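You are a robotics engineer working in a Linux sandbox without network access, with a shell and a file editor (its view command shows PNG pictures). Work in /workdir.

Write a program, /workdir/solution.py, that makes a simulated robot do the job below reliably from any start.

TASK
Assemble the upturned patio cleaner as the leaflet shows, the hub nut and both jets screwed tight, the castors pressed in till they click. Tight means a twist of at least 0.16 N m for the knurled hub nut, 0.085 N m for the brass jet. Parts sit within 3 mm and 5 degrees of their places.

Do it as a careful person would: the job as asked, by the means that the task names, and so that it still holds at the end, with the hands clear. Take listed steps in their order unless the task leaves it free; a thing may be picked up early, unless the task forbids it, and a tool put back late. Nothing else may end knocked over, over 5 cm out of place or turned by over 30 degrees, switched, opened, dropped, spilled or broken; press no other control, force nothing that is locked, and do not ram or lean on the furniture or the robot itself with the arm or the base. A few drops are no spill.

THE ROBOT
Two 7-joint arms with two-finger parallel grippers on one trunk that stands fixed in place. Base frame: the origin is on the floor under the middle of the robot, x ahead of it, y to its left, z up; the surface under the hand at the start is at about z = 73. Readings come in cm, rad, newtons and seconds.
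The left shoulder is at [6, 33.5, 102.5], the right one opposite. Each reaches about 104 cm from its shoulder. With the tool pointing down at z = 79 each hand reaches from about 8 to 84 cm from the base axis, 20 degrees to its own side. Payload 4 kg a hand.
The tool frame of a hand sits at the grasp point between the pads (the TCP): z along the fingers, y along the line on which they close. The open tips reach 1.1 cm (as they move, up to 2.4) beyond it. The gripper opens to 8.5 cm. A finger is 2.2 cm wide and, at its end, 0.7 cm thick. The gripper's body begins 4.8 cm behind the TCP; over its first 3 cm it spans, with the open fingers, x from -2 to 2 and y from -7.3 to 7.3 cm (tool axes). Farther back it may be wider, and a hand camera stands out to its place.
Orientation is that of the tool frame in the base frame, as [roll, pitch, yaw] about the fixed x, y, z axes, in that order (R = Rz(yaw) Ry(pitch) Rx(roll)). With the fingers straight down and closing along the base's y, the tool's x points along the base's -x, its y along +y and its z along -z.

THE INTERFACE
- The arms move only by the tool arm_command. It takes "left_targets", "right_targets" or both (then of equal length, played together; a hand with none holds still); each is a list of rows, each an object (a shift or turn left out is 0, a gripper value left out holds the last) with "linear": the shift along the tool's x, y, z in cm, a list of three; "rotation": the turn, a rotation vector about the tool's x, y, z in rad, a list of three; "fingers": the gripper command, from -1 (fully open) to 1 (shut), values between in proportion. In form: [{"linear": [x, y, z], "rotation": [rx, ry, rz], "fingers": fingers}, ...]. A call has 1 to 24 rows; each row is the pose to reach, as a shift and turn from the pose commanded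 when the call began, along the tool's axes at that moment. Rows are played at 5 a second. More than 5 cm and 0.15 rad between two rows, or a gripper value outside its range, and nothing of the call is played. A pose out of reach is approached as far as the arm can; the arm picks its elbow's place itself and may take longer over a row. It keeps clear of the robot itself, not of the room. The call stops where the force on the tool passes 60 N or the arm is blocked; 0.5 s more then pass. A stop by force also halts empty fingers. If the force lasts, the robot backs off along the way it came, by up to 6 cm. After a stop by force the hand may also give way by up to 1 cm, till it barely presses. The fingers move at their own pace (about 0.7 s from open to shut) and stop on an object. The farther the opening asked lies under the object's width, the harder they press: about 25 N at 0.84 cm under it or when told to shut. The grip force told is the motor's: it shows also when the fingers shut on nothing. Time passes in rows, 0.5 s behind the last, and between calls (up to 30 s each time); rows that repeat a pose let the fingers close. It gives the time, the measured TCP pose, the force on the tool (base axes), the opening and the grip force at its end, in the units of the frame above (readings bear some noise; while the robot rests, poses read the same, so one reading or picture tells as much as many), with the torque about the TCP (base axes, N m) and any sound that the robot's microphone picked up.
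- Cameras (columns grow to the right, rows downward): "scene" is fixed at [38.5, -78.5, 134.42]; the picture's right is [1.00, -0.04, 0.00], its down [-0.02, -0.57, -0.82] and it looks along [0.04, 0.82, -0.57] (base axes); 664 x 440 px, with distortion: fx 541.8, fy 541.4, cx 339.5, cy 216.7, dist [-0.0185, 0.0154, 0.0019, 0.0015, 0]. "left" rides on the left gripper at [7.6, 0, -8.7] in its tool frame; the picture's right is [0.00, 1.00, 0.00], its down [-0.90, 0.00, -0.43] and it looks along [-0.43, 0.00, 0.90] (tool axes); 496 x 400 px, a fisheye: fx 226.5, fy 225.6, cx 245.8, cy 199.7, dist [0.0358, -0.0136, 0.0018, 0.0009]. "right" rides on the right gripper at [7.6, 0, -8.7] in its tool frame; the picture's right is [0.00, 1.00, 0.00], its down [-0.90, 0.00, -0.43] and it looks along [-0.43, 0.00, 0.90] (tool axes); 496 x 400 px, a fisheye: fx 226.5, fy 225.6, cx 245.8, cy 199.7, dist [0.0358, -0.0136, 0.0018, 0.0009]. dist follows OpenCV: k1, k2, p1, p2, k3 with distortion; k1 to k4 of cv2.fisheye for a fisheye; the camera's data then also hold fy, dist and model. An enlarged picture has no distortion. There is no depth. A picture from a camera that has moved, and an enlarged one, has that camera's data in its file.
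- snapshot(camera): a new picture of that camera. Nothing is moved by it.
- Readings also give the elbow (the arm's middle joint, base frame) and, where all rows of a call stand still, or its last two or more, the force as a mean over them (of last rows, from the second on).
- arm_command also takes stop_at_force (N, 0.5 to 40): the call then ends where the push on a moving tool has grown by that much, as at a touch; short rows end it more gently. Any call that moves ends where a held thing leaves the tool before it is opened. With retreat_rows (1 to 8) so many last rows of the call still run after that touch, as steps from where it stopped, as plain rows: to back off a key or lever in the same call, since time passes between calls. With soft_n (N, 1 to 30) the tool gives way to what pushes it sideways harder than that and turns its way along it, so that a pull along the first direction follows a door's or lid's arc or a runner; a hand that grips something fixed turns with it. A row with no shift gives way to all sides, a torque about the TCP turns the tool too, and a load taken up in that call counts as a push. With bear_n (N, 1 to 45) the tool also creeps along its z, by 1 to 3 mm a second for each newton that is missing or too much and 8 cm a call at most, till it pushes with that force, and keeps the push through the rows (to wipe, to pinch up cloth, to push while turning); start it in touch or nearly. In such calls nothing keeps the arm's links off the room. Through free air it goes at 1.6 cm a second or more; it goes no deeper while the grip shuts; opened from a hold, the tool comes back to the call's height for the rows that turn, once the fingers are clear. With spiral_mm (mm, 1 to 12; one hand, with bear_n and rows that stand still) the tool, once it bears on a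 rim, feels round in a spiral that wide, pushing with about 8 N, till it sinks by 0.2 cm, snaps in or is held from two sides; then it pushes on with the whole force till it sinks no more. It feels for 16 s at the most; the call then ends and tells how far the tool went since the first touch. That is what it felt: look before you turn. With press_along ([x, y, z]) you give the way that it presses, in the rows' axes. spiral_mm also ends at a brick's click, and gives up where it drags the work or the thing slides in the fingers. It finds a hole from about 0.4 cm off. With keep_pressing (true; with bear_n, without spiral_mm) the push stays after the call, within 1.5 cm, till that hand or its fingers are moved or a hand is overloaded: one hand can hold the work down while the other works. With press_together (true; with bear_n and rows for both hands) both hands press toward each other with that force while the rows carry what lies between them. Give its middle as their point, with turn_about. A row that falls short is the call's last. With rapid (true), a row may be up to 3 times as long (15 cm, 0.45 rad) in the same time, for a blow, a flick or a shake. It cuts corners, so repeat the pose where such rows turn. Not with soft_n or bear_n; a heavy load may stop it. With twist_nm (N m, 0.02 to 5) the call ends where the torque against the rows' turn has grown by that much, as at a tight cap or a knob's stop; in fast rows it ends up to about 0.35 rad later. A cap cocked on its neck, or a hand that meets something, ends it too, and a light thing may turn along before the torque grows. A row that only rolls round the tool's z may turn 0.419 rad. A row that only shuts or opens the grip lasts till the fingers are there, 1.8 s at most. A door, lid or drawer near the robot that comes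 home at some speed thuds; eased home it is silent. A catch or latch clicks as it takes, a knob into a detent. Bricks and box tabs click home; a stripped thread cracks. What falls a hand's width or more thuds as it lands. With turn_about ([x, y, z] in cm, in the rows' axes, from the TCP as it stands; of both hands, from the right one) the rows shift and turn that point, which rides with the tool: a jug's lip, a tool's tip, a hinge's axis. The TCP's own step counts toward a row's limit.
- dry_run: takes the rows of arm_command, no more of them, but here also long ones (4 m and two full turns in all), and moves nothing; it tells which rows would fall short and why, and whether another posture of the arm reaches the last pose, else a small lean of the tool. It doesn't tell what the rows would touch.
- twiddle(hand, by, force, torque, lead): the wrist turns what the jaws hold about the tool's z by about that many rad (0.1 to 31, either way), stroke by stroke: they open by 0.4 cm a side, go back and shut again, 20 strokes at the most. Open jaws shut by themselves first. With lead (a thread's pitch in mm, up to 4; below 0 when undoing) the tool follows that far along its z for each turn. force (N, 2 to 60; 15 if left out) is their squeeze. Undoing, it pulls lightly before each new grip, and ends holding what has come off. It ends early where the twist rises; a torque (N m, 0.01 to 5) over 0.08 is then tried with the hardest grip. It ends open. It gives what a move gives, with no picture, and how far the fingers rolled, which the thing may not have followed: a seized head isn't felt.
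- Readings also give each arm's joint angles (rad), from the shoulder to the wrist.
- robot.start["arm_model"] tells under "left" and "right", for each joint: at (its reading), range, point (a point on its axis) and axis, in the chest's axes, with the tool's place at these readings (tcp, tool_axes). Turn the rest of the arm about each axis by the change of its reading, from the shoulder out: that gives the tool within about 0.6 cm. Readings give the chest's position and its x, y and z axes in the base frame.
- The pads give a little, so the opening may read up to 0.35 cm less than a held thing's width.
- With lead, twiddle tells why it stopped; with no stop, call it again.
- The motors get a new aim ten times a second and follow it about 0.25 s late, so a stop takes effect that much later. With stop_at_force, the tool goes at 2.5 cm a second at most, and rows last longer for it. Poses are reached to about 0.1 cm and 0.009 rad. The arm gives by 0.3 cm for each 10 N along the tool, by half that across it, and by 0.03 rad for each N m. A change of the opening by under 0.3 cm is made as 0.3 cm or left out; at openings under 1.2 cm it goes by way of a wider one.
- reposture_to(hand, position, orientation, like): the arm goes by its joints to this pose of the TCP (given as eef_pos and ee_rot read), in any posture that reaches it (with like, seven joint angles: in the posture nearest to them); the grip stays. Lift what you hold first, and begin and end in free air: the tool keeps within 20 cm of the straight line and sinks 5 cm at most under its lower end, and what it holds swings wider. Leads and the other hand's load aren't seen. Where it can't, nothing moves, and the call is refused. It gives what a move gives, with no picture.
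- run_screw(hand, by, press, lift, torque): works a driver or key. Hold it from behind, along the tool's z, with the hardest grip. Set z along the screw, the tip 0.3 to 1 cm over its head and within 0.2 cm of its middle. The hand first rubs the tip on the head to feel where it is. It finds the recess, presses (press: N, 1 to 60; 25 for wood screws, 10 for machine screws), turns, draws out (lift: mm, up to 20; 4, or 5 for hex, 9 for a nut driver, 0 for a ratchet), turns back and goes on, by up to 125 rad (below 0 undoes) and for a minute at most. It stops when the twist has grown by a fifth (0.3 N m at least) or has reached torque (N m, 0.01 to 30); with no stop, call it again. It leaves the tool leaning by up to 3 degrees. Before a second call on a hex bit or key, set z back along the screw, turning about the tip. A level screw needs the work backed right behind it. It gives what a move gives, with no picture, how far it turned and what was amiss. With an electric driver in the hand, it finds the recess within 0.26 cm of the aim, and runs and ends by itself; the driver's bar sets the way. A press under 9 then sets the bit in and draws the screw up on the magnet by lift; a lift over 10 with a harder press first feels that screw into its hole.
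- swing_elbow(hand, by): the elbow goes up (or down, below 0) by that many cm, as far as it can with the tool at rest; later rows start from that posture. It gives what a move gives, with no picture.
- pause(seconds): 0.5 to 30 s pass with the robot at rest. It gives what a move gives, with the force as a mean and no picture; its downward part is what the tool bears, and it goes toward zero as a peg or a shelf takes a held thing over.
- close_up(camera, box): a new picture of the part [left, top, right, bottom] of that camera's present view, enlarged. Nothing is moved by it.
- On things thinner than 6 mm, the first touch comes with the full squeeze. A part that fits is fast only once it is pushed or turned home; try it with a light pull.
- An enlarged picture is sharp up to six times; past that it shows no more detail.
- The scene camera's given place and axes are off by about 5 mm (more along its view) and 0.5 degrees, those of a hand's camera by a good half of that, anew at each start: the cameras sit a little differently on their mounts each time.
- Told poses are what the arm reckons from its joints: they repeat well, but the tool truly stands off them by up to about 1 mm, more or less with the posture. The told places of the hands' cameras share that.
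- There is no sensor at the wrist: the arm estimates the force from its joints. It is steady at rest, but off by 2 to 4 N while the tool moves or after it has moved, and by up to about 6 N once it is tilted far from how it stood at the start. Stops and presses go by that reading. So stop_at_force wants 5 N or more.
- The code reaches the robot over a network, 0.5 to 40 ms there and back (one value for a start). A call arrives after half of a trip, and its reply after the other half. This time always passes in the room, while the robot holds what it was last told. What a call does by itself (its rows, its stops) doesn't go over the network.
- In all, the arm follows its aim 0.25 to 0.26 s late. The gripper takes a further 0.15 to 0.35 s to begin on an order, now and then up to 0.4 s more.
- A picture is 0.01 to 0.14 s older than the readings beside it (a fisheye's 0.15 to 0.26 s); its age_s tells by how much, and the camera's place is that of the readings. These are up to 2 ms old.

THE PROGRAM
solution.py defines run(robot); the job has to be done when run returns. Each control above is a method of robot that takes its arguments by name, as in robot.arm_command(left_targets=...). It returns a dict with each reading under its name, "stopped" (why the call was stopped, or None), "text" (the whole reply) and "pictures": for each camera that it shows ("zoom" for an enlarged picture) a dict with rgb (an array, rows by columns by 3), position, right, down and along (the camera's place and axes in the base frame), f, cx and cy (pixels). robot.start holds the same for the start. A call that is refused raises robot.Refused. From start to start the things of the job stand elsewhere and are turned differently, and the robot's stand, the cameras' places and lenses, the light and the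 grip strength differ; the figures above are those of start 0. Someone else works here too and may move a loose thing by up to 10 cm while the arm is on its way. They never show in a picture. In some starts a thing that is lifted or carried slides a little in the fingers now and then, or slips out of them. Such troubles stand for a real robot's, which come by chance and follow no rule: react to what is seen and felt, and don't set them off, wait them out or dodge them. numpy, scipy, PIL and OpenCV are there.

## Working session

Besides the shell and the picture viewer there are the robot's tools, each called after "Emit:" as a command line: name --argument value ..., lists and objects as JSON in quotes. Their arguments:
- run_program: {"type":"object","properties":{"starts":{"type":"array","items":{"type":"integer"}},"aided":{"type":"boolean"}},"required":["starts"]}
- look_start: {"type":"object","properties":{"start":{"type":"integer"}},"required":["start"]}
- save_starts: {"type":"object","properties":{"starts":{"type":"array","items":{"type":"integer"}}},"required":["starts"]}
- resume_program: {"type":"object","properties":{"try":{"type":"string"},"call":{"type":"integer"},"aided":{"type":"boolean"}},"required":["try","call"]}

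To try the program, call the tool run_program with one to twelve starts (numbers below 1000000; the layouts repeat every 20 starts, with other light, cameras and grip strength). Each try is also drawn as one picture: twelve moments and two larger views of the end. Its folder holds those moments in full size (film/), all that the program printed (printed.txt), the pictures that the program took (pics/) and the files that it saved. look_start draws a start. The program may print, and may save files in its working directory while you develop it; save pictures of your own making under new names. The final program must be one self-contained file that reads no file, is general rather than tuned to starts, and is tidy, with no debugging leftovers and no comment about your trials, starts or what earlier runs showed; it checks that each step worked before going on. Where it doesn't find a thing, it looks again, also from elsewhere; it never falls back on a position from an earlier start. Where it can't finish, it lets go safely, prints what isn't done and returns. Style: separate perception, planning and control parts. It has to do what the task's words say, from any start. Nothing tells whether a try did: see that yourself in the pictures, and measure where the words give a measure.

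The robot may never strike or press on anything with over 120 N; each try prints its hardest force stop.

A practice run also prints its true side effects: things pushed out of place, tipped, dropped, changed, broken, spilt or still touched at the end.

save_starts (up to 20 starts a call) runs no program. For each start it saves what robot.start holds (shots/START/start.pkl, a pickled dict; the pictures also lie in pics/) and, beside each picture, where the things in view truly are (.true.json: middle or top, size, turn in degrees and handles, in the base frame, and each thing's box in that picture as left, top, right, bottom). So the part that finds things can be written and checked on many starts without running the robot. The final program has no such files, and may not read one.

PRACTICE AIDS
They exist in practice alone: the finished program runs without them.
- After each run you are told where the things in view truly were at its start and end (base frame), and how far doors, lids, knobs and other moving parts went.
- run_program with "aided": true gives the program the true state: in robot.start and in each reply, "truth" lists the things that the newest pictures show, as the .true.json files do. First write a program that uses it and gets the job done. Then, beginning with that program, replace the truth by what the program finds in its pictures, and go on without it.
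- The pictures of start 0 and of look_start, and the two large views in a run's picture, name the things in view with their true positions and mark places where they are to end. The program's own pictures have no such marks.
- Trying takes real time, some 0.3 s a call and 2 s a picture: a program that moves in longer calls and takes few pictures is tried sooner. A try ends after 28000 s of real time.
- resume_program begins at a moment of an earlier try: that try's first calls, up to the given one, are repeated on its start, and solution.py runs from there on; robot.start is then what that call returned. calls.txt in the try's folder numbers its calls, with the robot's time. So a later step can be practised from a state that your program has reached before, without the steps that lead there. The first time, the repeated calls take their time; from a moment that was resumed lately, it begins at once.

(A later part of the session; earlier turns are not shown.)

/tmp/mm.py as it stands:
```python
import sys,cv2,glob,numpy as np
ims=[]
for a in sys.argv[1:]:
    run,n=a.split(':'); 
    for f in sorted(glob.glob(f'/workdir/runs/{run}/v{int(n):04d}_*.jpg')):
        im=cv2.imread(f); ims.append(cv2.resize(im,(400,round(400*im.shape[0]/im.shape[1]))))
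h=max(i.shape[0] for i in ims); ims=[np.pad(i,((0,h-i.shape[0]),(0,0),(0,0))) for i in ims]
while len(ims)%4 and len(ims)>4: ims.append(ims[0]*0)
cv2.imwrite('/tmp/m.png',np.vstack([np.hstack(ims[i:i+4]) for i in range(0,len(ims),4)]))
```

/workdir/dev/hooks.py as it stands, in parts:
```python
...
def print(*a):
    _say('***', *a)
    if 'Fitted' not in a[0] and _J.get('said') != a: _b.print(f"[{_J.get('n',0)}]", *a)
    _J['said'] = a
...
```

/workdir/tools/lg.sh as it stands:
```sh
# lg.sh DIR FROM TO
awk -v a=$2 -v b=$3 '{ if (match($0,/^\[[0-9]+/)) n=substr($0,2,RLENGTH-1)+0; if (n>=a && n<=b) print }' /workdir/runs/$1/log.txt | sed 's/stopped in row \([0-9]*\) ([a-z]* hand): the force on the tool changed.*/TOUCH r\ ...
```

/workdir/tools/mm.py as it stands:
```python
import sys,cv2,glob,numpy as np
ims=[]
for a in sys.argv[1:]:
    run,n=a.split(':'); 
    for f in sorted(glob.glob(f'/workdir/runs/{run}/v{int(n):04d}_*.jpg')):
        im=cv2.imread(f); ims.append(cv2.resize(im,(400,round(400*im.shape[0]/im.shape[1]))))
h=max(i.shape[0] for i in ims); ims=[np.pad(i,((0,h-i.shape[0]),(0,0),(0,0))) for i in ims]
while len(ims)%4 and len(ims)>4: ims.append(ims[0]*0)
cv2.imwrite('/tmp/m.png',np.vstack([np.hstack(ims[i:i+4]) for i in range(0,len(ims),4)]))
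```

Emit:
run_program --starts '[122,123,124,125,126,127,128,129,130,131]' --aided true

```text
start 122: the program ran to its end; ended at 1544 s after 840 calls; force stops 0; side effects: none; picture: runs/042_start122/film.png
truly, at the start (base frame, cm): patio cleaner deck middle [49.4, 0.4, 75.9], turned -86.0 degrees; ball bearing middle [46.6, 16.3, 73.6], turned -97.0 degrees; seal collar middle [36.6, 25.7, 73.4], turned -150.0 degrees; spray bar middle [55.4, 21.9, 73.6], turned 1.0 degrees; knurled hub nut middle [30.8, 12.8, 73.7], turned -49.0 degrees; castor middle [30.5, 4.8, 74.0], turned 128.0 degrees; castor middle [30.9, -2.5, 74.0], turned -45.0 degrees; castor middle [29.5, -10.9, 74.0], turned 126.0 degrees; castor middle [41.6, -26.0, 74.0], turned -146.0 degrees; brass jet middle [33.3, -27.2, 73.8], turned 42.0 degrees; brass jet middle [63.2, -16.3, 73.8], turned -128.0 degrees; cup seal middle [49.8, -33.8, 73.4], turned -90.0 degrees; cup seal middle [42.9, -34.1, 73.4], turned -90.0 degrees; hollow dowel middle [56.5, -34.0, 73.6], turned -90.0 degrees; cup seal middle [36.8, -33.6, 73.4], turned -90.0 degrees; seal retainer middle [49.7, -40.4, 73.5], turned -90.0 degrees
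truly, at the end (base frame, cm): patio cleaner deck middle [49.3, 0.3, 75.9], turned -85.0 degrees; ball bearing middle [49.3, 0.3, 74.8], turned -98.0 degrees; seal collar middle [49.3, 0.3, 75.9], turned -175.0 degrees; spray bar middle [49.3, 0.4, 76.9], turned -85.0 degrees; knurled hub nut middle [49.3, 0.3, 78.3], turned 5.0 degrees; castor middle [60.0, -9.3, 76.9], turned -84.0 degrees; castor middle [40.3, -11.0, 76.9], turned -83.0 degrees; castor middle [38.6, 8.7, 76.9], turned -85.0 degrees; castor middle [58.3, 10.4, 76.9], turned -84.0 degrees; brass jet middle [48.6, 8.1, 77.9], turned -144.0 degrees; brass jet middle [50.0, -7.4, 77.9], turned -178.0 degrees; alloy pump head middle [36.0, -57.0, 75.5], turned -90.0 degrees; brown mailer front wall middle [31.3, 51.5, 73.1], turned to 0.0 degrees (shut 90.0, open 0.0); brown mailer middle [38.7, 51.5, 73.1], turned -90.0 degrees; brown mailer right front ear middle [31.4, 41.0, 73.1], turned to -0.0 degrees (shut 90.0, open 0.0); seal retainer middle [36.5, -40.2, 73.5], turned -90.0 degrees
truly, parts that move: brown mailer right inner wall turns from 90 (shut) to 0 (open) degrees: -0 at the start, -0 to -0 on the way, -0 at the end; brown mailer right wall top turns from 90 (shut) to 0 (open) degrees: -0 at the start, -0 to -0 on the way, -0 at the end; brown mailer right front ear turns from 90 (shut) to 0 (open) degrees: -0 at the start, -0 to -0 on the way, -0 at the end; brown mailer right outer wall turns from 90 (shut) to 0 (open) degrees: -0 at the start, -0 to -0 on the way, -0 at the end; brown mailer right lid wing turns from 90 (shut) to 0 (open) degrees: 0 at the start, 0 to 0 on the way, 0 at the end; brown mailer right back ear turns from 90 (shut) to 0 (open) degrees: 0 at the start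, 0 to 0 on the way, 0 at the end; brown mailer front wall turns from 90 (shut) to 0 (open) degrees: 0 at the start, 0 to 0 on the way, 0 at the end; brown mailer left front ear turns from 90 (shut) to 0 (open) degrees: -0 at the start, -0 to -0 on the way, -0 at the end
[238] Setback: no brass jet is to be seen
[454] Setback: the castor left the fingers
[840] The patio cleaner is assembled.

start 123: the program ran to its end; ended at 1529 s after 775 calls; force stops 0; side effects: none; picture: runs/042_start123/film.png
truly, at the start (base frame, cm): patio cleaner deck middle [55.9, 4.6, 75.9], turned -88.0 degrees; ball bearing middle [62.7, 26.3, 73.6], turned 109.0 degrees; seal collar middle [33.3, -3.6, 73.4], turned -65.0 degrees; spray bar middle [50.2, 26.6, 73.6], turned -175.0 degrees; knurled hub nut middle [37.0, 2.1, 73.7], turned -65.0 degrees; castor middle [64.4, -19.0, 74.0], turned 71.0 degrees; castor middle [40.4, 18.2, 74.0], turned 178.0 degrees; castor middle [54.6, -19.9, 74.0], turned 85.0 degrees; castor middle [39.3, -15.8, 74.0], turned -20.0 degrees; brass jet middle [46.4, -19.3, 73.8], turned 112.0 degrees; brass jet middle [67.3, -9.9, 73.8], turned 140.0 degrees; cup seal middle [47.9, -29.1, 73.4], turned -90.0 degrees; cup seal middle [54.8, -28.8, 73.4], turned -90.0 degrees; cup seal middle [41.8, -28.6, 73.4], turned -90.0 degrees; hollow dowel middle [61.5, -29.0, 73.6], turned -90.0 degrees; seal retainer middle [54.7, -35.4, 73.5], turned -90.0 degrees
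truly, at the end (base frame, cm): patio cleaner deck middle [55.8, 4.6, 75.9], turned -89.0 degrees; ball bearing middle [55.8, 4.6, 74.8], turned 88.0 degrees; seal collar middle [55.8, 4.6, 75.9], turned -85.0 degrees; spray bar middle [55.7, 4.6, 76.9], turned 91.0 degrees; knurled hub nut middle [55.8, 4.6, 78.3], turned -48.0 degrees; castor middle [45.6, 13.6, 76.9], turned -88.0 degrees; castor middle [65.4, 14.1, 76.9], turned -88.0 degrees; castor middle [65.9, -5.7, 76.9], turned -89.0 degrees; castor middle [46.2, -6.2, 76.9], turned -86.0 degrees; brass jet middle [55.5, 12.4, 77.9], turned -149.0 degrees; brass jet middle [55.9, -3.2, 77.9], turned -179.0 degrees; alloy pump head middle [41.0, -52.0, 75.5], turned -90.0 degrees; brown mailer right front ear middle [36.4, 46.0, 73.1], turned to -0.0 degrees (shut 90.0, open 0.0); brown mailer front wall middle [36.3, 56.5, 73.1], turned to 0.0 degrees (shut 90.0, open 0.0); brown mailer right outer wall middle [43.7, 44.8, 73.1], turned to -0.0 degrees (shut 90.0, open 0.0); brown mailer middle [43.7, 56.5, 73.1], turned -90.0 degrees
truly, parts that move: brown mailer right inner wall turns from 90 (shut) to 0 (open) degrees: -0 at the start, -0 to -0 on the way, -0 at the end; brown mailer right wall top turns from 90 (shut) to 0 (open) degrees: -0 at the start, -0 to -0 on the way, -0 at the end; brown mailer right outer wall turns from 90 (shut) to 0 (open) degrees: -0 at the start, -0 to -0 on the way, -0 at the end; brown mailer right front ear turns from 90 (shut) to 0 (open) degrees: -0 at the start, -0 to -0 on the way, -0 at the end; brown mailer right back ear turns from 90 (shut) to 0 (open) degrees: 0 at the start, 0 to 0 on the way, 0 at the end; brown mailer front wall turns from 90 (shut)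 to 0 (open) degrees: 0 at the start, 0 to 0 on the way, 0 at the end; brown mailer right lid wing turns from 90 (shut) to 0 (open) degrees: 0 at the start, 0 to 0 on the way, 0 at the end
[110] Setback: the fingers missed the blue collar
[775] The patio cleaner is assembled.

start 124: the program ran to its end; ended at 1671 s after 1149 calls; force stops 0; side effects: none; picture: runs/042_start124/film.png
truly, at the start (base frame, cm): patio cleaner deck middle [43.7, 8.4, 75.9], turned -90.0 degrees; ball bearing middle [35.4, 34.2, 73.6], turned -16.0 degrees; seal collar middle [40.5, 28.5, 73.4], turned 24.0 degrees; spray bar middle [27.9, 28.7, 73.6], turned -97.0 degrees; knurled hub nut middle [54.9, 34.0, 73.7], turned 27.0 degrees; castor middle [28.7, -8.4, 74.0], turned 135.0 degrees; castor middle [23.5, 5.6, 74.0], turned 126.0 degrees; castor middle [25.1, 14.1, 74.0], turned -141.0 degrees; castor middle [51.4, -6.5, 76.2], turned -67.0 degrees; brass jet middle [24.7, -1.8, 73.8], turned -9.0 degrees; brass jet middle [58.6, 5.1, 73.8], turned 33.0 degrees; grease tin middle [48.5, 42.3, 73.8], turned -75.0 degrees; brown mailer right inner wall middle [33.7, 43.7, 73.1], turned to -0.0 degrees (shut 90.0, open 0.0); brown mailer right lid wing middle [48.4, 51.8, 73.1], turned to 0.0 degrees (shut 90.0, open 0.0); brown mailer right back ear middle [41.0, 51.0, 73.1], turned to 0.0 degrees (shut 90.0, open 0.0); brown mailer right wall top middle [33.7, 46.7, 73.1], turned to -0.0 degrees (shut 90.0, open 0.0)
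truly, at the end (base frame, cm): patio cleaner deck middle [43.6, 8.7, 75.9], turned -90.0 degrees; ball bearing middle [43.6, 8.6, 74.8], turned -15.0 degrees; seal collar middle [43.6, 8.6, 75.9], turned 8.0 degrees; spray bar middle [43.6, 8.6, 76.9], turned -93.0 degrees; knurled hub nut middle [43.6, 8.7, 78.3], turned -19.0 degrees; castor middle [28.7, -8.4, 74.0], turned 135.0 degrees; castor middle [23.5, 5.6, 74.0], turned 126.0 degrees; castor middle [25.1, 14.1, 74.0], turned -141.0 degrees; castor middle [51.4, -6.5, 76.2], turned -67.0 degrees; brass jet middle [43.3, 0.9, 77.9], turned -122.0 degrees; brass jet middle [43.3, 16.4, 78.5], turned -147.0 degrees; alloy pump head middle [31.0, -47.0, 75.5], turned -90.0 degrees; brown mailer right outer wall middle [33.7, 49.8, 73.1], turned to -0.0 degrees (shut 90.0, open 0.0); brown mailer right wall top middle [33.7, 46.7, 73.1], turned to -0.0 degrees (shut 90.0, open 0.0); brown mailer right front ear middle [26.4, 51.0, 73.1], turned to -0.0 degrees (shut 90.0, open 0.0); brown mailer right inner wall middle [33.7, 43.7, 73.1], turned to -0.0 degrees (shut 90.0, open 0.0)
truly, parts that move: brown mailer right inner wall turns from 90 (shut) to 0 (open) degrees: -0 at the start, -0 to -0 on the way, -0 at the end; brown mailer right lid wing turns from 90 (shut) to 0 (open) degrees: 0 at the start, 0 to 0 on the way, 0 at the end; brown mailer right back ear turns from 90 (shut) to 0 (open) degrees: 0 at the start, 0 to 0 on the way, 0 at the end; brown mailer right wall top turns from 90 (shut) to 0 (open) degrees: -0 at the start, -0 to -0 on the way, -0 at the end; brown mailer right outer wall turns from 90 (shut) to 0 (open) degrees: -0 at the start, -0 to -0 on the way, -0 at the end; brown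 mailer right front ear turns from 90 (shut) to 0 (open) degrees: -0 at the start, -0 to -0 on the way, -0 at the end
[179] Setback: the hub nut left the fingers
[405] Setback: the brass jet left the fingers
[585] Setback: the brass jet doesn't sit right
[1149] Not done: brass jet, castor, castor, castor, castor

start 125: the program ran to its end; ended at 1535 s after 851 calls; force stops 0; side effects: none; picture: runs/042_start125/film.png
truly, at the start (base frame, cm): patio cleaner deck middle [48.0, 8.5, 75.9], turned -90.0 degrees; ball bearing middle [63.3, 8.0, 73.6], turned 168.0 degrees; seal collar middle [66.8, 31.2, 73.4], turned -114.0 degrees; spray bar middle [36.7, 31.2, 73.6], turned 135.0 degrees; knurled hub nut middle [30.8, 16.1, 73.7], turned -38.0 degrees; castor middle [29.7, 1.6, 74.0], turned 16.0 degrees; castor middle [29.8, -8.9, 74.0], turned 10.0 degrees; castor middle [63.5, -8.4, 74.0], turned 111.0 degrees; castor middle [39.5, -6.1, 76.2], turned -112.0 degrees; brass jet middle [40.6, -16.0, 73.8], turned -20.0 degrees; brass jet middle [54.7, -14.8, 73.8], turned -122.0 degrees; cup seal middle [49.8, -23.8, 73.4], turned -90.0 degrees; hollow dowel middle [56.5, -24.0, 73.6], turned -90.0 degrees; cup seal middle [42.9, -24.1, 73.4], turned -90.0 degrees; seal retainer middle [49.7, -30.4, 73.5], turned -90.0 degrees; hollow dowel middle [56.5, -30.5, 73.6], turned -90.0 degrees
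truly, at the end (base frame, cm): patio cleaner deck middle [48.1, 8.4, 75.9], turned -90.0 degrees; ball bearing middle [48.1, 8.4, 74.8], turned 162.0 degrees; seal collar middle [48.1, 8.4, 75.9], turned -145.0 degrees; spray bar middle [48.1, 8.4, 76.9], turned 90.0 degrees; knurled hub nut middle [48.1, 8.4, 78.3], turned -20.0 degrees; castor middle [57.9, 17.7, 76.9], turned -90.0 degrees; castor middle [58.0, -2.1, 76.9], turned -90.0 degrees; castor middle [38.1, 17.6, 76.9], turned -90.0 degrees; castor middle [38.2, -2.2, 76.9], turned -90.0 degrees; brass jet middle [48.1, 16.2, 77.9], turned -149.0 degrees; brass jet middle [48.1, 0.6, 77.9], turned 0.0 degrees; alloy pump head middle [36.0, -47.0, 75.5], turned -90.0 degrees; brown mailer right front ear middle [31.4, 51.0, 73.1], turned to -0.0 degrees (shut 90.0, open 0.0); brown mailer right outer wall middle [38.7, 49.9, 73.1], turned to -0.0 degrees (shut 90.0, open 0.0); brown mailer right wall top middle [38.7, 46.7, 73.1], turned to -0.0 degrees (shut 90.0, open 0.0); brown mailer right inner wall middle [38.7, 43.7, 73.1], turned to -0.0 degrees (shut 90.0, open 0.0)
truly, parts that move: brown mailer right inner wall turns from 90 (shut) to 0 (open) degrees: -0 at the start, -0 to -0 on the way, -0 at the end; brown mailer right wall top turns from 90 (shut) to 0 (open) degrees: -0 at the start, -0 to -0 on the way, -0 at the end; brown mailer right outer wall turns from 90 (shut) to 0 (open) degrees: -0 at the start, -0 to -0 on the way, -0 at the end; brown mailer right front ear turns from 90 (shut) to 0 (open) degrees: -0 at the start, -0 to -0 on the way, -0 at the end; brown mailer right back ear turns from 90 (shut) to 0 (open) degrees: 0 at the start, 0 to 0 on the way, 0 at the end; brown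 mailer right lid wing turns from 90 (shut) to 0 (open) degrees: 0 at the start, 0 to 0 on the way, 0 at the end; brown mailer front wall turns from 90 (shut) to 0 (open) degrees: 0 at the start, 0 to 0 on the way, 0 at the end
[305] Setback: the brass jet left the fingers
[589] Setback: the castor left the fingers
[851] The patio cleaner is assembled.

start 126: the program ran to its end; ended at 1673 s after 905 calls; force stops 0; side effects: none; picture: runs/042_start126/film.png
truly, at the start (base frame, cm): patio cleaner deck middle [53.0, 8.5, 75.9], turned -90.0 degrees; ball bearing middle [52.6, 24.7, 73.6], turned 62.0 degrees; seal collar middle [69.1, 18.8, 73.4], turned 170.0 degrees; spray bar middle [36.0, 16.7, 73.6], turned -90.0 degrees; knurled hub nut middle [65.5, 27.5, 73.7], turned 77.0 degrees; castor middle [35.7, -6.1, 74.0], turned 31.0 degrees; castor middle [37.1, 3.2, 74.0], turned -96.0 degrees; castor middle [68.2, -0.5, 74.0], turned 157.0 degrees; castor middle [68.4, -16.6, 74.0], turned -159.0 degrees; brass jet middle [40.6, -15.8, 73.8], turned -55.0 degrees; brass jet middle [50.4, -15.6, 73.8], turned -134.0 degrees; cup seal middle [54.8, -23.8, 73.4], turned -90.0 degrees; cup seal middle [47.9, -24.1, 73.4], turned -90.0 degrees; cup seal middle [41.8, -23.6, 73.4], turned -90.0 degrees; hollow dowel middle [61.5, -24.0, 73.6], turned -90.0 degrees; seal retainer middle [54.7, -30.4, 73.5], turned -90.0 degrees
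truly, at the end (base frame, cm): patio cleaner deck middle [53.0, 8.5, 75.9], turned -89.0 degrees; ball bearing middle [53.0, 8.4, 74.8], turned 49.0 degrees; seal collar middle [53.0, 8.5, 75.9], turned 153.0 degrees; spray bar middle [53.0, 8.4, 76.9], turned -89.0 degrees; knurled hub nut middle [53.0, 8.5, 78.3], turned 50.0 degrees; castor middle [43.0, 17.6, 76.9], turned -89.0 degrees; castor middle [43.2, -2.2, 76.9], turned -89.0 degrees; castor middle [62.8, 17.9, 76.9], turned -89.0 degrees; castor middle [63.0, -1.9, 76.9], turned -89.0 degrees; brass jet middle [53.2, 0.6, 77.9], turned -29.0 degrees; brass jet middle [52.9, 16.2, 77.9], turned -75.0 degrees; alloy pump head middle [41.0, -47.0, 75.5], turned -90.0 degrees; brown mailer right front ear middle [36.4, 51.0, 73.1], turned to -0.0 degrees (shut 90.0, open 0.0); brown mailer right outer wall middle [43.7, 49.8, 73.1], turned to -0.0 degrees (shut 90.0, open 0.0); brown mailer right wall top middle [43.7, 46.7, 73.1], turned to -0.0 degrees (shut 90.0, open 0.0); brown mailer front wall middle [36.3, 61.5, 73.1], turned to 0.0 degrees (shut 90.0, open 0.0)
truly, parts that move: brown mailer right inner wall turns from 90 (shut) to 0 (open) degrees: -0 at the start, -0 to -0 on the way, -0 at the end; brown mailer right wall top turns from 90 (shut) to 0 (open) degrees: -0 at the start, -0 to -0 on the way, -0 at the end; brown mailer right outer wall turns from 90 (shut) to 0 (open) degrees: -0 at the start, -0 to -0 on the way, -0 at the end; brown mailer right front ear turns from 90 (shut) to 0 (open) degrees: -0 at the start, -0 to -0 on the way, -0 at the end; brown mailer right back ear turns from 90 (shut) to 0 (open) degrees: 0 at the start, 0 to 0 on the way, 0 at the end; brown mailer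 front wall turns from 90 (shut) to 0 (open) degrees: 0 at the start, 0 to 0 on the way, 0 at the end; brown mailer right lid wing turns from 90 (shut) to 0 (open) degrees: 0 at the start, 0 to 0 on the way, 0 at the end
[242] Setback: the brass jet left the fingers
[318] Setback: the brass jet lies otherwise than planned for
[663] Setback: the castor left the fingers
[831] Setback: the castor lies otherwise than planned for
[905] The patio cleaner is assembled.

start 127: the program ran to its end; ended at 1541 s after 851 calls; force stops 0; side effects: none; picture: runs/042_start127/film.png
truly, at the start (base frame, cm): patio cleaner deck middle [44.5, 1.1, 75.9], turned -179.0 degrees; ball bearing middle [52.2, 17.9, 73.6], turned 92.0 degrees; seal collar middle [41.2, 18.2, 73.4], turned -121.0 degrees; spray bar middle [35.2, 24.5, 73.6], turned 177.0 degrees; knurled hub nut middle [26.0, -16.7, 73.7], turned -24.0 degrees; castor middle [45.3, -23.4, 74.0], turned -26.0 degrees; castor middle [48.3, -14.8, 74.0], turned -98.0 degrees; castor middle [25.7, -0.5, 74.0], turned -34.0 degrees; castor middle [56.5, -26.5, 74.0], turned -149.0 degrees; brass jet middle [33.3, -13.4, 73.8], turned 110.0 degrees; brass jet middle [26.9, -27.1, 73.8], turned 54.0 degrees; leaflet middle [72.6, 1.2, 86.3], turned -98.0 degrees; grease tin middle [48.5, 32.3, 73.8], turned -75.0 degrees; cup seal middle [44.8, -33.8, 73.4], turned -90.0 degrees; hollow dowel middle [51.5, -34.0, 73.6], turned -90.0 degrees; cup seal middle [37.9, -34.1, 73.4], turned -90.0 degrees
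truly, at the end (base frame, cm): patio cleaner deck middle [44.3, 1.1, 75.9], turned -179.0 degrees; ball bearing middle [44.3, 1.1, 74.8], turned 91.0 degrees; seal collar middle [44.3, 1.1, 75.9], turned -129.0 degrees; spray bar middle [44.2, 1.1, 76.9], turned -178.0 degrees; knurled hub nut middle [44.3, 1.1, 78.3], turned 14.0 degrees; castor middle [53.8, -8.6, 76.9], turned -179.0 degrees; castor middle [33.5, 10.7, 76.9], turned -179.0 degrees; castor middle [34.0, -9.0, 76.9], turned -180.0 degrees; castor middle [53.3, 11.2, 76.9], turned -178.0 degrees; brass jet middle [52.0, 1.4, 77.9], turned 77.0 degrees; brass jet middle [36.4, 0.8, 77.9], turned -102.0 degrees; alloy pump head middle [31.0, -57.0, 75.5], turned -90.0 degrees; brown mailer middle [33.7, 51.5, 73.1], turned -90.0 degrees; brown mailer front wall middle [26.3, 51.5, 73.1], turned to 0.0 degrees (shut 90.0, open 0.0); seal retainer middle [31.5, -40.2, 73.5], turned -90.0 degrees; brown mailer back wall middle [41.1, 51.5, 73.1], turned to -0.0 degrees (shut 90.0, open 0.0)
truly, parts that move: brown mailer right inner wall turns from 90 (shut) to 0 (open) degrees: -0 at the start, -0 to -0 on the way, -0 at the end; brown mailer right wall top turns from 90 (shut) to 0 (open) degrees: -0 at the start, -0 to -0 on the way, -0 at the end; brown mailer right front ear turns from 90 (shut) to 0 (open) degrees: -0 at the start, -0 to -0 on the way, -0 at the end; brown mailer right outer wall turns from 90 (shut) to 0 (open) degrees: -0 at the start, -0 to -0 on the way, -0 at the end; brown mailer right lid wing turns from 90 (shut) to 0 (open) degrees: 0 at the start, 0 to 0 on the way, 0 at the end; brown mailer right back ear turns from 90 (shut) to 0 (open) degrees: 0 at the start, 0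 to 0 on the way, 0 at the end; brown mailer front wall turns from 90 (shut) to 0 (open) degrees: 0 at the start, 0 to 0 on the way, 0 at the end; brown mailer back wall turns from 90 (shut) to 0 (open) degrees: -0 at the start, -0 to -0 on the way, -0 at the end
[348] Setback: the brass jet doesn't sit right
[560] Setback: the castor isn't where it was seen
[640] Setback: the castor left the fingers
[851] The patio cleaner is assembled.

start 128: the program ran to its end; ended at 1500 s after 798 calls; force stops 0; side effects: none; picture: runs/042_start128/film.png
truly, at the start (base frame, cm): patio cleaner deck middle [49.8, -5.7, 75.9], turned -90.0 degrees; ball bearing middle [52.8, 17.2, 73.6], turned 22.0 degrees; seal collar middle [36.5, 9.4, 73.4], turned 78.0 degrees; spray bar middle [36.5, 19.0, 73.6], turned 176.0 degrees; knurled hub nut middle [51.1, 9.1, 73.7], turned -73.0 degrees; castor middle [45.0, -20.0, 74.0], turned -103.0 degrees; castor middle [32.4, -11.9, 74.0], turned -43.0 degrees; castor middle [63.0, -31.8, 74.0], turned 172.0 degrees; castor middle [30.4, -24.0, 74.0], turned -108.0 degrees; brass jet middle [62.1, -20.5, 73.8], turned -87.0 degrees; brass jet middle [32.6, -18.6, 73.8], turned 67.0 degrees; cup seal middle [42.9, -39.1, 73.4], turned -90.0 degrees; cup seal middle [36.8, -38.6, 73.4], turned -90.0 degrees; cup seal middle [49.8, -38.8, 73.4], turned -90.0 degrees; seal retainer middle [43.1, -45.7, 73.5], turned -90.0 degrees; grease tin middle [53.5, 27.3, 73.8], turned -75.0 degrees
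truly, at the end (base frame, cm): patio cleaner deck middle [49.7, -5.7, 75.9], turned -89.0 degrees; ball bearing middle [49.7, -5.7, 74.8], turned 18.0 degrees; seal collar middle [49.8, -5.7, 75.9], turned 52.0 degrees; spray bar middle [49.8, -5.6, 76.9], turned 91.0 degrees; knurled hub nut middle [49.7, -5.7, 78.3], turned -86.0 degrees; castor middle [39.6, 3.4, 76.9], turned -88.0 degrees; castor middle [59.4, 3.9, 76.9], turned -89.0 degrees; castor middle [59.9, -15.9, 76.9], turned -89.0 degrees; castor middle [40.1, -16.4, 76.9], turned -91.0 degrees; brass jet middle [49.9, -13.4, 77.9], turned 38.0 degrees; brass jet middle [49.6, 2.2, 77.9], turned -134.0 degrees; alloy pump head middle [36.0, -62.0, 75.5], turned -90.0 degrees; brown mailer front wall middle [31.3, 46.5, 73.1], turned to 0.0 degrees (shut 90.0, open 0.0); seal retainer middle [36.5, -45.2, 73.5], turned -90.0 degrees; brown mailer left front ear middle [31.4, 57.0, 73.1], turned to -0.0 degrees (shut 90.0, open 0.0); brown mailer middle [38.7, 46.5, 73.1], turned -90.0 degrees
truly, parts that move: brown mailer right inner wall turns from 90 (shut) to 0 (open) degrees: -0 at the start, -0 to -0 on the way, -0 at the end; brown mailer right wall top turns from 90 (shut) to 0 (open) degrees: -0 at the start, -0 to -0 on the way, -0 at the end; brown mailer right outer wall turns from 90 (shut) to 0 (open) degrees: -0 at the start, -0 to -0 on the way, -0 at the end; brown mailer right back ear turns from 90 (shut) to 0 (open) degrees: 0 at the start, 0 to 0 on the way, 0 at the end; brown mailer right front ear turns from 90 (shut) to 0 (open) degrees: -0 at the start, -0 to -0 on the way, -0 at the end; brown mailer front wall turns from 90 (shut) to 0 (open) degrees: 0 at the start, 0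 to 0 on the way, 0 at the end; brown mailer right lid wing turns from 90 (shut) to 0 (open) degrees: 0 at the start, 0 to 0 on the way, 0 at the end; brown mailer left front ear turns from 90 (shut) to 0 (open) degrees: -0 at the start, -0 to -0 on the way, -0 at the end
[402] Setback: the castor isn't where it was seen
[798] The patio cleaner is assembled.

start 129: the program ran to its end; ended at 1558 s after 798 calls; force stops 0; side effects: none; picture: runs/042_start129/film.png
truly, at the start (base frame, cm): patio cleaner deck middle [46.4, -1.0, 75.9], turned -94.0 degrees; ball bearing middle [29.0, -15.1, 73.6], turned -141.0 degrees; seal collar middle [58.6, 22.6, 73.4], turned -157.0 degrees; spray bar middle [50.1, 14.9, 73.6], turned 7.0 degrees; knurled hub nut middle [32.1, 22.1, 73.7], turned 1.0 degrees; castor middle [43.2, -27.1, 74.0], turned 70.0 degrees; castor middle [51.8, -24.1, 74.0], turned -95.0 degrees; castor middle [65.0, -29.8, 74.0], turned 125.0 degrees; castor middle [57.5, -23.7, 74.0], turned -132.0 degrees; brass jet middle [28.3, 5.1, 73.8], turned 20.0 degrees; brass jet middle [61.2, 2.2, 73.8], turned 111.0 degrees; grease tin middle [53.5, 32.3, 73.8], turned -75.0 degrees; brown mailer right lid wing middle [53.4, 41.8, 73.1], turned to 0.0 degrees (shut 90.0, open 0.0); brown mailer right back ear middle [46.0, 41.0, 73.1], turned to 0.0 degrees (shut 90.0, open 0.0); brown mailer right inner wall middle [38.7, 33.7, 73.1], turned to -0.0 degrees (shut 90.0, open 0.0); brown mailer right wall top middle [38.7, 36.7, 73.1], turned to -0.0 degrees (shut 90.0, open 0.0)
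truly, at the end (base frame, cm): patio cleaner deck middle [46.4, -1.1, 75.9], turned -95.0 degrees; ball bearing middle [46.4, -1.1, 74.8], turned -147.0 degrees; seal collar middle [46.4, -1.1, 75.9], turned 167.0 degrees; spray bar middle [46.5, -1.1, 76.9], turned 85.0 degrees; knurled hub nut middle [46.4, -1.1, 78.3], turned -18.0 degrees; castor middle [55.4, -12.4, 76.9], turned -95.0 degrees; castor middle [57.1, 7.4, 76.9], turned -95.0 degrees; castor middle [37.4, 9.1, 76.9], turned -95.0 degrees; castor middle [35.7, -10.7, 76.9], turned -95.0 degrees; brass jet middle [45.8, -8.8, 77.9], turned -5.0 degrees; brass jet middle [47.1, 6.7, 77.9], turned 149.0 degrees; alloy pump head middle [36.0, -57.0, 75.5], turned -90.0 degrees; brown mailer front wall middle [31.3, 51.5, 73.1], turned to 0.0 degrees (shut 90.0, open 0.0); brown mailer middle [38.7, 51.5, 73.1], turned -90.0 degrees; brown mailer right front ear middle [31.4, 41.0, 73.1], turned to -0.0 degrees (shut 90.0, open 0.0); seal retainer middle [36.5, -40.2, 73.5], turned -90.0 degrees
truly, parts that move: brown mailer right lid wing turns from 90 (shut) to 0 (open) degrees: 0 at the start, 0 to 0 on the way, 0 at the end; brown mailer right back ear turns from 90 (shut) to 0 (open) degrees: 0 at the start, 0 to 0 on the way, 0 at the end; brown mailer right inner wall turns from 90 (shut) to 0 (open) degrees: -0 at the start, -0 to -0 on the way, -0 at the end; brown mailer right wall top turns from 90 (shut) to 0 (open) degrees: -0 at the start, -0 to -0 on the way, -0 at the end; brown mailer right outer wall turns from 90 (shut) to 0 (open) degrees: -0 at the start, -0 to -0 on the way, -0 at the end; brown mailer right front ear turns from 90 (shut) to 0 (open) degrees: -0 at the start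, -0 to -0 on the way, -0 at the end; brown mailer front wall turns from 90 (shut) to 0 (open) degrees: 0 at the start, 0 to 0 on the way, 0 at the end; brown mailer left front ear turns from 90 (shut) to 0 (open) degrees: -0 at the start, -0 to -0 on the way, -0 at the end
[77] Setback: the ball bearing isn't where it was seen
[798] The patio cleaner is assembled.

start 130: the program ran to its end; ended at 2013 s after 1020 calls; force stops 0; side effects: none; picture: runs/042_start130/film.png
truly, at the start (base frame, cm): patio cleaner deck middle [48.0, 8.5, 75.9], turned -90.0 degrees; ball bearing middle [53.3, 29.1, 73.6], turned 139.0 degrees; seal collar middle [29.0, 11.8, 73.4], turned 55.0 degrees; spray bar middle [39.8, 32.3, 73.6], turned -23.0 degrees; knurled hub nut middle [31.8, 4.9, 73.7], turned -57.0 degrees; castor middle [63.1, 12.4, 74.0], turned 86.0 degrees; castor middle [40.8, 23.2, 74.0], turned -2.0 degrees; castor middle [31.6, 18.6, 74.0], turned 113.0 degrees; castor middle [58.2, -17.5, 74.0], turned -117.0 degrees; brass jet middle [44.3, -5.3, 73.8], turned 104.0 degrees; brass jet middle [63.3, -2.1, 73.8], turned -115.0 degrees; grease tin middle [53.5, 42.3, 73.8], turned -75.0 degrees; cup seal middle [49.8, -23.8, 73.4], turned -90.0 degrees; hollow dowel middle [56.5, -24.0, 73.6], turned -90.0 degrees; cup seal middle [42.9, -24.1, 73.4], turned -90.0 degrees; seal retainer middle [49.7, -30.4, 73.5], turned -90.0 degrees
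truly, at the end (base frame, cm): patio cleaner deck middle [46.7, 8.5, 75.9], turned -95.0 degrees; ball bearing middle [46.7, 8.5, 74.8], turned 105.0 degrees; seal collar middle [46.7, 8.5, 75.9], turned 63.0 degrees; spray bar middle [46.7, 8.5, 76.9], turned -95.0 degrees; knurled hub nut middle [46.7, 8.5, 78.3], turned -30.0 degrees; castor middle [55.7, -2.8, 76.9], turned -95.0 degrees; castor middle [36.0, -1.1, 76.9], turned -95.0 degrees; castor middle [37.6, 18.6, 76.9], turned -95.0 degrees; castor middle [57.4, 16.9, 76.9], turned -94.0 degrees; brass jet middle [47.4, 16.2, 77.9], turned -5.0 degrees; brass jet middle [46.0, 0.7, 77.9], turned -20.0 degrees; alloy pump head middle [36.0, -47.0, 75.5], turned -90.0 degrees; brown mailer right front ear middle [31.4, 51.0, 73.1], turned to -0.0 degrees (shut 90.0, open 0.0); brown mailer right outer wall middle [38.7, 49.9, 73.1], turned to -0.0 degrees (shut 90.0, open 0.0); brown mailer right wall top middle [38.7, 46.7, 73.1], turned to -0.0 degrees (shut 90.0, open 0.0); brown mailer right inner wall middle [38.7, 43.7, 73.1], turned to -0.0 degrees (shut 90.0, open 0.0)
truly, parts that move: brown mailer right inner wall turns from 90 (shut) to 0 (open) degrees: -0 at the start, -0 to -0 on the way, -0 at the end; brown mailer right lid wing turns from 90 (shut) to 0 (open) degrees: 0 at the start, 0 to 0 on the way, 0 at the end; brown mailer right back ear turns from 90 (shut) to 0 (open) degrees: 0 at the start, 0 to 0 on the way, 0 at the end; brown mailer right wall top turns from 90 (shut) to 0 (open) degrees: -0 at the start, -0 to -0 on the way, -0 at the end; brown mailer right outer wall turns from 90 (shut) to 0 (open) degrees: -0 at the start, -0 to -0 on the way, -0 at the end; brown mailer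 right front ear turns from 90 (shut) to 0 (open) degrees: -0 at the start, -0 to -0 on the way, -0 at the end; brown mailer front wall turns from 90 (shut) to 0 (open) degrees: 0 at the start, 0 to 0 on the way, 0 at the end
[349] Setback: a finger met something at the brass jet
[434] Setback: the brass jet lies otherwise than planned for
[453] Setback: a finger met something at the brass jet
[566] Setback: the brass jet doesn't sit right
[1020] The patio cleaner is assembled.

start 131: the program ran to its end; ended at 1505 s after 762 calls; force stops 0; side effects: none; picture: runs/042_start131/film.png
truly, at the start (base frame, cm): patio cleaner deck middle [42.5, -7.2, 75.9], turned -89.0 degrees; ball bearing middle [40.7, 25.9, 73.6], turned 155.0 degrees; seal collar middle [41.7, 12.8, 73.4], turned 145.0 degrees; spray bar middle [34.3, 20.1, 73.6], turned -2.0 degrees; knurled hub nut middle [30.6, 9.6, 73.7], turned -115.0 degrees; castor middle [46.1, -31.7, 74.0], turned 173.0 degrees; castor middle [24.0, -1.7, 74.0], turned 167.0 degrees; castor middle [27.7, -25.8, 74.0], turned -98.0 degrees; castor middle [38.9, -31.2, 74.0], turned -163.0 degrees; brass jet middle [25.0, -7.8, 73.8], turned 73.0 degrees; brass jet middle [54.4, -22.7, 73.8], turned 3.0 degrees; cup seal middle [44.8, -38.8, 73.4], turned -90.0 degrees; hollow dowel middle [51.5, -39.0, 73.6], turned -90.0 degrees; leaflet middle [69.3, -3.0, 86.3], turned -95.0 degrees; cup seal middle [37.9, -39.1, 73.4], turned -90.0 degrees; seal retainer middle [44.7, -45.4, 73.5], turned -90.0 degrees
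truly, at the end (base frame, cm): patio cleaner deck middle [42.7, -7.4, 75.9], turned -89.0 degrees; ball bearing middle [42.7, -7.4, 74.8], turned 141.0 degrees; seal collar middle [42.7, -7.4, 75.9], turned 130.0 degrees; spray bar middle [42.7, -7.4, 76.9], turned -89.0 degrees; knurled hub nut middle [42.7, -7.4, 78.3], turned -137.0 degrees; castor middle [32.7, 1.8, 76.9], turned -88.0 degrees; castor middle [33.0, -18.0, 76.9], turned -89.0 degrees; castor middle [52.8, -17.7, 76.9], turned -89.0 degrees; castor middle [52.5, 2.1, 76.9], turned -88.0 degrees; brass jet middle [42.9, -15.2, 77.9], turned -28.0 degrees; brass jet middle [42.6, 0.4, 77.9], turned -164.0 degrees; alloy pump head middle [31.0, -62.0, 75.5], turned -90.0 degrees; seal retainer middle [31.5, -45.2, 73.5], turned -90.0 degrees; brown mailer middle [33.7, 46.5, 73.1], turned -90.0 degrees; seal retainer middle [38.1, -45.7, 73.5], turned -90.0 degrees; brown mailer front wall middle [26.3, 46.5, 73.1], turned to 0.0 degrees (shut 90.0, open 0.0)
truly, parts that move: brown mailer right inner wall turns from 90 (shut) to 0 (open) degrees: -0 at the start, -0 to -0 on the way, -0 at the end; brown mailer right front ear turns from 90 (shut) to 0 (open) degrees: -0 at the start, -0 to -0 on the way, -0 at the end; brown mailer right wall top turns from 90 (shut) to 0 (open) degrees: -0 at the start, -0 to -0 on the way, -0 at the end; brown mailer right outer wall turns from 90 (shut) to 0 (open) degrees: -0 at the start, -0 to -0 on the way, -0 at the end; brown mailer right back ear turns from 90 (shut) to 0 (open) degrees: 0 at the start, 0 to 0 on the way, 0 at the end; brown mailer right lid wing turns from 90 (shut) to 0 (open) degrees: 0 at the start, 0 to 0 on the way, 0 at the end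; brown mailer lid turns from 90 (shut) to 0 (open) degrees: -0 at the start, -0 to -0 on the way, -0 at the end; brown mailer tuck flap turns from 90 (shut) to 0 (open) degrees: -0 at the start, -0 to -0 on the way, -0 at the end
[315] Setback: no brass jet is to be seen
[762] The patio cleaner is assembled.
```

```bash
cd /workdir; sh tools/lg.sh 042_start124 555 680 190 | head -60; grep -c "doesn't sit" runs/042_start124/log.txt
```

```text
[558] part brass jet s0.86 lean 90 [58.92 1.98 73.8 ] [-0.08 -0.02 -0. -0. -0. 0. ]
[562] part brass jet s0.84 lean 90 [58.9 1.95 73.8 ] [-0.02 -0.03 -0. -0. -0. -0. ]
[571] held s0.88 [ 0.03 -0.02 -0.04 -0. 0.02 0.01] gap [1.83]
[573] seat s0.78 [ 0.02 0.04 0.03 0. -0. -0.02] deckz 73.03 | deck s0.87 [-0.21 0.13 -0.09 0. ] play -1.6
[576] held s0.88 [-0.01 -0.02 0.02 0. -0. -0. ] gap [1.83]
[578] seat s0.79 [ 0.01 0.03 0.02 -0. -0. -0.02] deckz 73.03 | deck s0.90 [-0.01 -0.03 -0.02 -0. ] play -1.6
[580] {'sf': 6.0} [44.67, 14.72, 79.74] F [-0.2, 1.1, 3.8] gap 1.83 TOUCH r10
[580] release [-0.02 -0.01 0.54] F [-0.2, 1.1, 3.8]
[581] TRUE brass jet [44. 0.8 77.9] -116.0 tilt 0
[581] TRUE brass jet [43.8 16.3 78.5] -154.0 tilt 0
[585] seat s0.57 [ 0.04 -0.01 -0.01 -0. -0. -0.01] deckz 73.00 | deck s0.88 [-0.02 -0.04 -0.02 -0. ] play 2.5
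[585] stance brass jet [-0.11 -0.58 0.82] lean 0.017 yaw 53 s0.88
[585] *** Setback: the brass jet doesn't sit right
[586] CHOOSE brass jet [43.75 16.22 78.59] left cost 0.51 w1.60 grasp 0.12 spare 1.4 pick tilt 1d camyaw -94 place tilt 1u camyaw -72 [43.16 16.31 76.8 ] seat
[593] part brass jet s0.87 lean 1 [43.82 16.24 78.59] [ 0.08 0.02 0. 0. -0. 0.01]
[597] part brass jet s0.83 lean 1 [43.83 16.2 78.59] [ 0. -0.04 -0. 0. -0. 0. ]
[604] held s0.81 [-0.03 -0. 0.12 0. 0.02 0. ] gap [1.59]
[606] seat s0.84 [-0. 0.08 0.01 0. 0. -0.01] deckz 72.93 | deck s0.68 [-0.01 0.01 0. -0. ] play 2.5
[609] held s0.83 [-0.03 -0.03 -0.06 0. -0.01 -0. ] gap [1.59]
[611] seat s0.74 [-0.03 0.09 -0. 0. 0. -0.01] deckz 72.93 | deck s0.62 [ 0.01 -0.06 -0. -0. ] play 2.5
[613] TRUE brass jet [43.2 0.9 78.2] -122.0 tilt 2
[613] release [-0.01 -0.05 0.5 ] F [0.3, 0.5, 5.4]
[614] TRUE brass jet [43.3 16.4 78.5] -147.0 tilt 0
[618] seat s0.66 [-0.01 0.01 0.03 -0. -0. -0. ] deckz 72.97 | deck s0.64 [ 0.03 -0.04 -0. 0. ] play -3.0
[618] stance brass jet [-0.07 0.72 0.79] lean 0.022 yaw 6 s0.84
[618] *** Setback: the brass jet doesn't sit right
10
```

```bash
cd /workdir && grep -E "stance|release|TRUE|CHOOSE|held" runs/042_start124/log.txt | awk '{n=substr($1,2)+0; if (n>618 && n<800) print}' | cut -c1-150 | head -36; python3 tools/mm.py 042_start124:578 042_start124:585 042_start124:609 042_start124:611 042_start124:618
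```

```text
[687 1149s c312]  stance brass jet [-0.04  0.73  0.67] lean 0.011 yaw 5 s0.85
[753 1221s c376]  stance brass jet [-0.04  0.76  0.64] lean 0.015 yaw 5 s0.88
```

View /tmp/m.png

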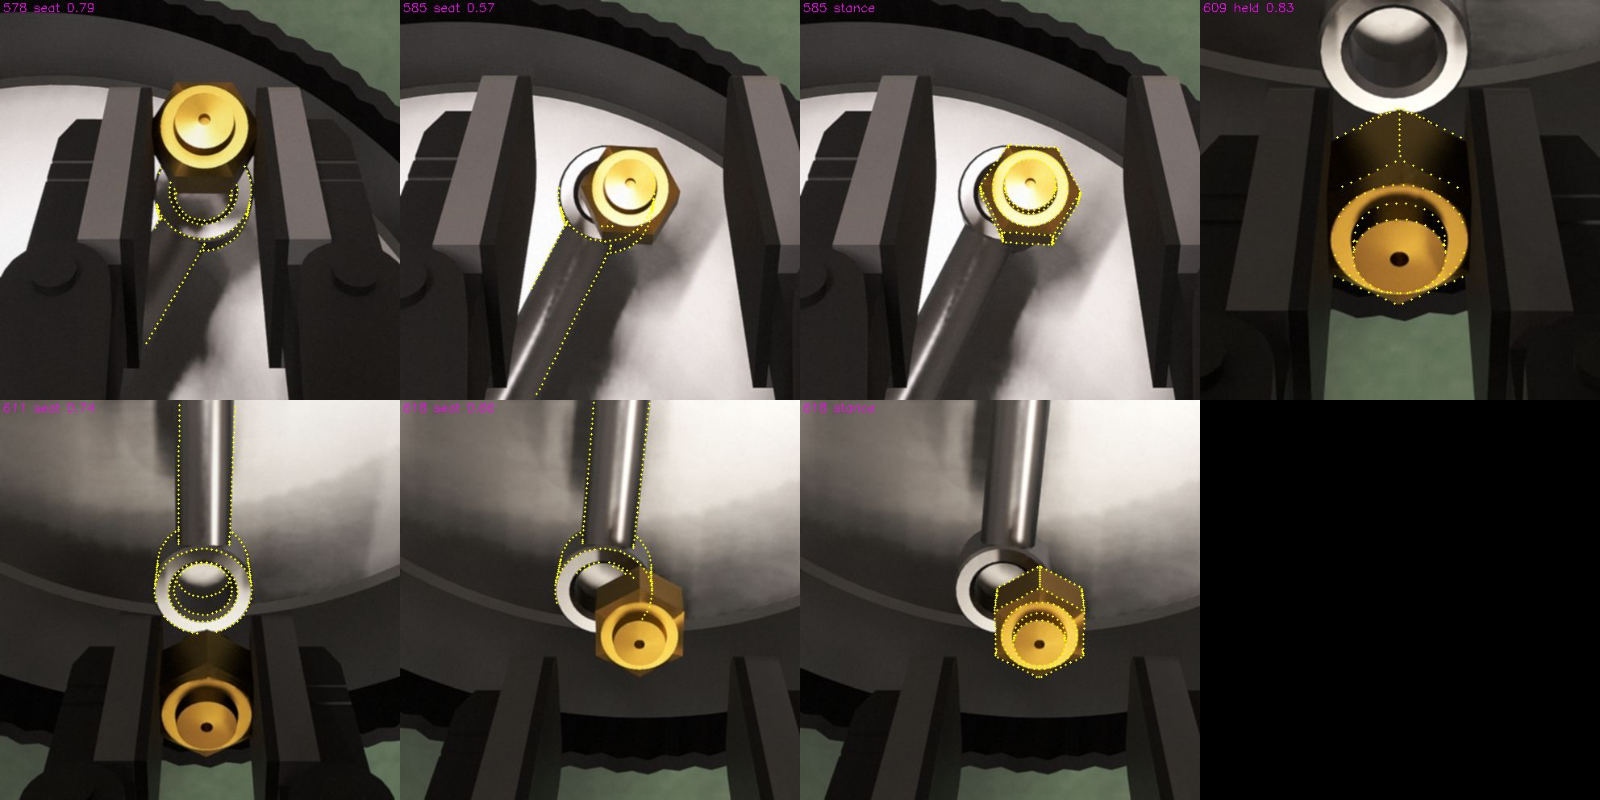

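```bash
cd /workdir && sed -n 609,615p runs/042_start124/calls.txt | cut -c1-100; cp solution.py /tmp/sol_keep.py; cat > solution.py <<'E'
import numpy as np
def run(robot):
    def show(r):
        t={}
        for x in r.get('truth') or ():
            if 'spray' in x['name'] or 'brass jet' in x['name'] or 'hub nut' in x['name']:
                t.setdefault(x['name'][-3:],[]).append((x['centre'],x.get('yaw'),x.get('tilt')))
        print(r['left_eef_pos'],r['left_wrist_force'],t)
    r=robot.start; show(r)
    from scipy.spatial.transform import Rotation
    R=Rotation.from_euler('xyz',r['left_ee_rot']).as_matrix()
    for d in [1.4]+[0.12]*9:
        r=robot.arm_command(left_targets=[{'linear':(R.T@[0,0,-d]).tolist()}]*2); show(r)
        robot.close_up(camera='left',box=[205,130,285,210])
E
```

```text
609 1063.3 s close_up
610 1063.4 s close_up
611 1063.8 s close_up
612 1065.3 s arm_command
613 1067.8 s arm_command
614 1069.6 s arm_command
615 1070.9 s arm_command
```

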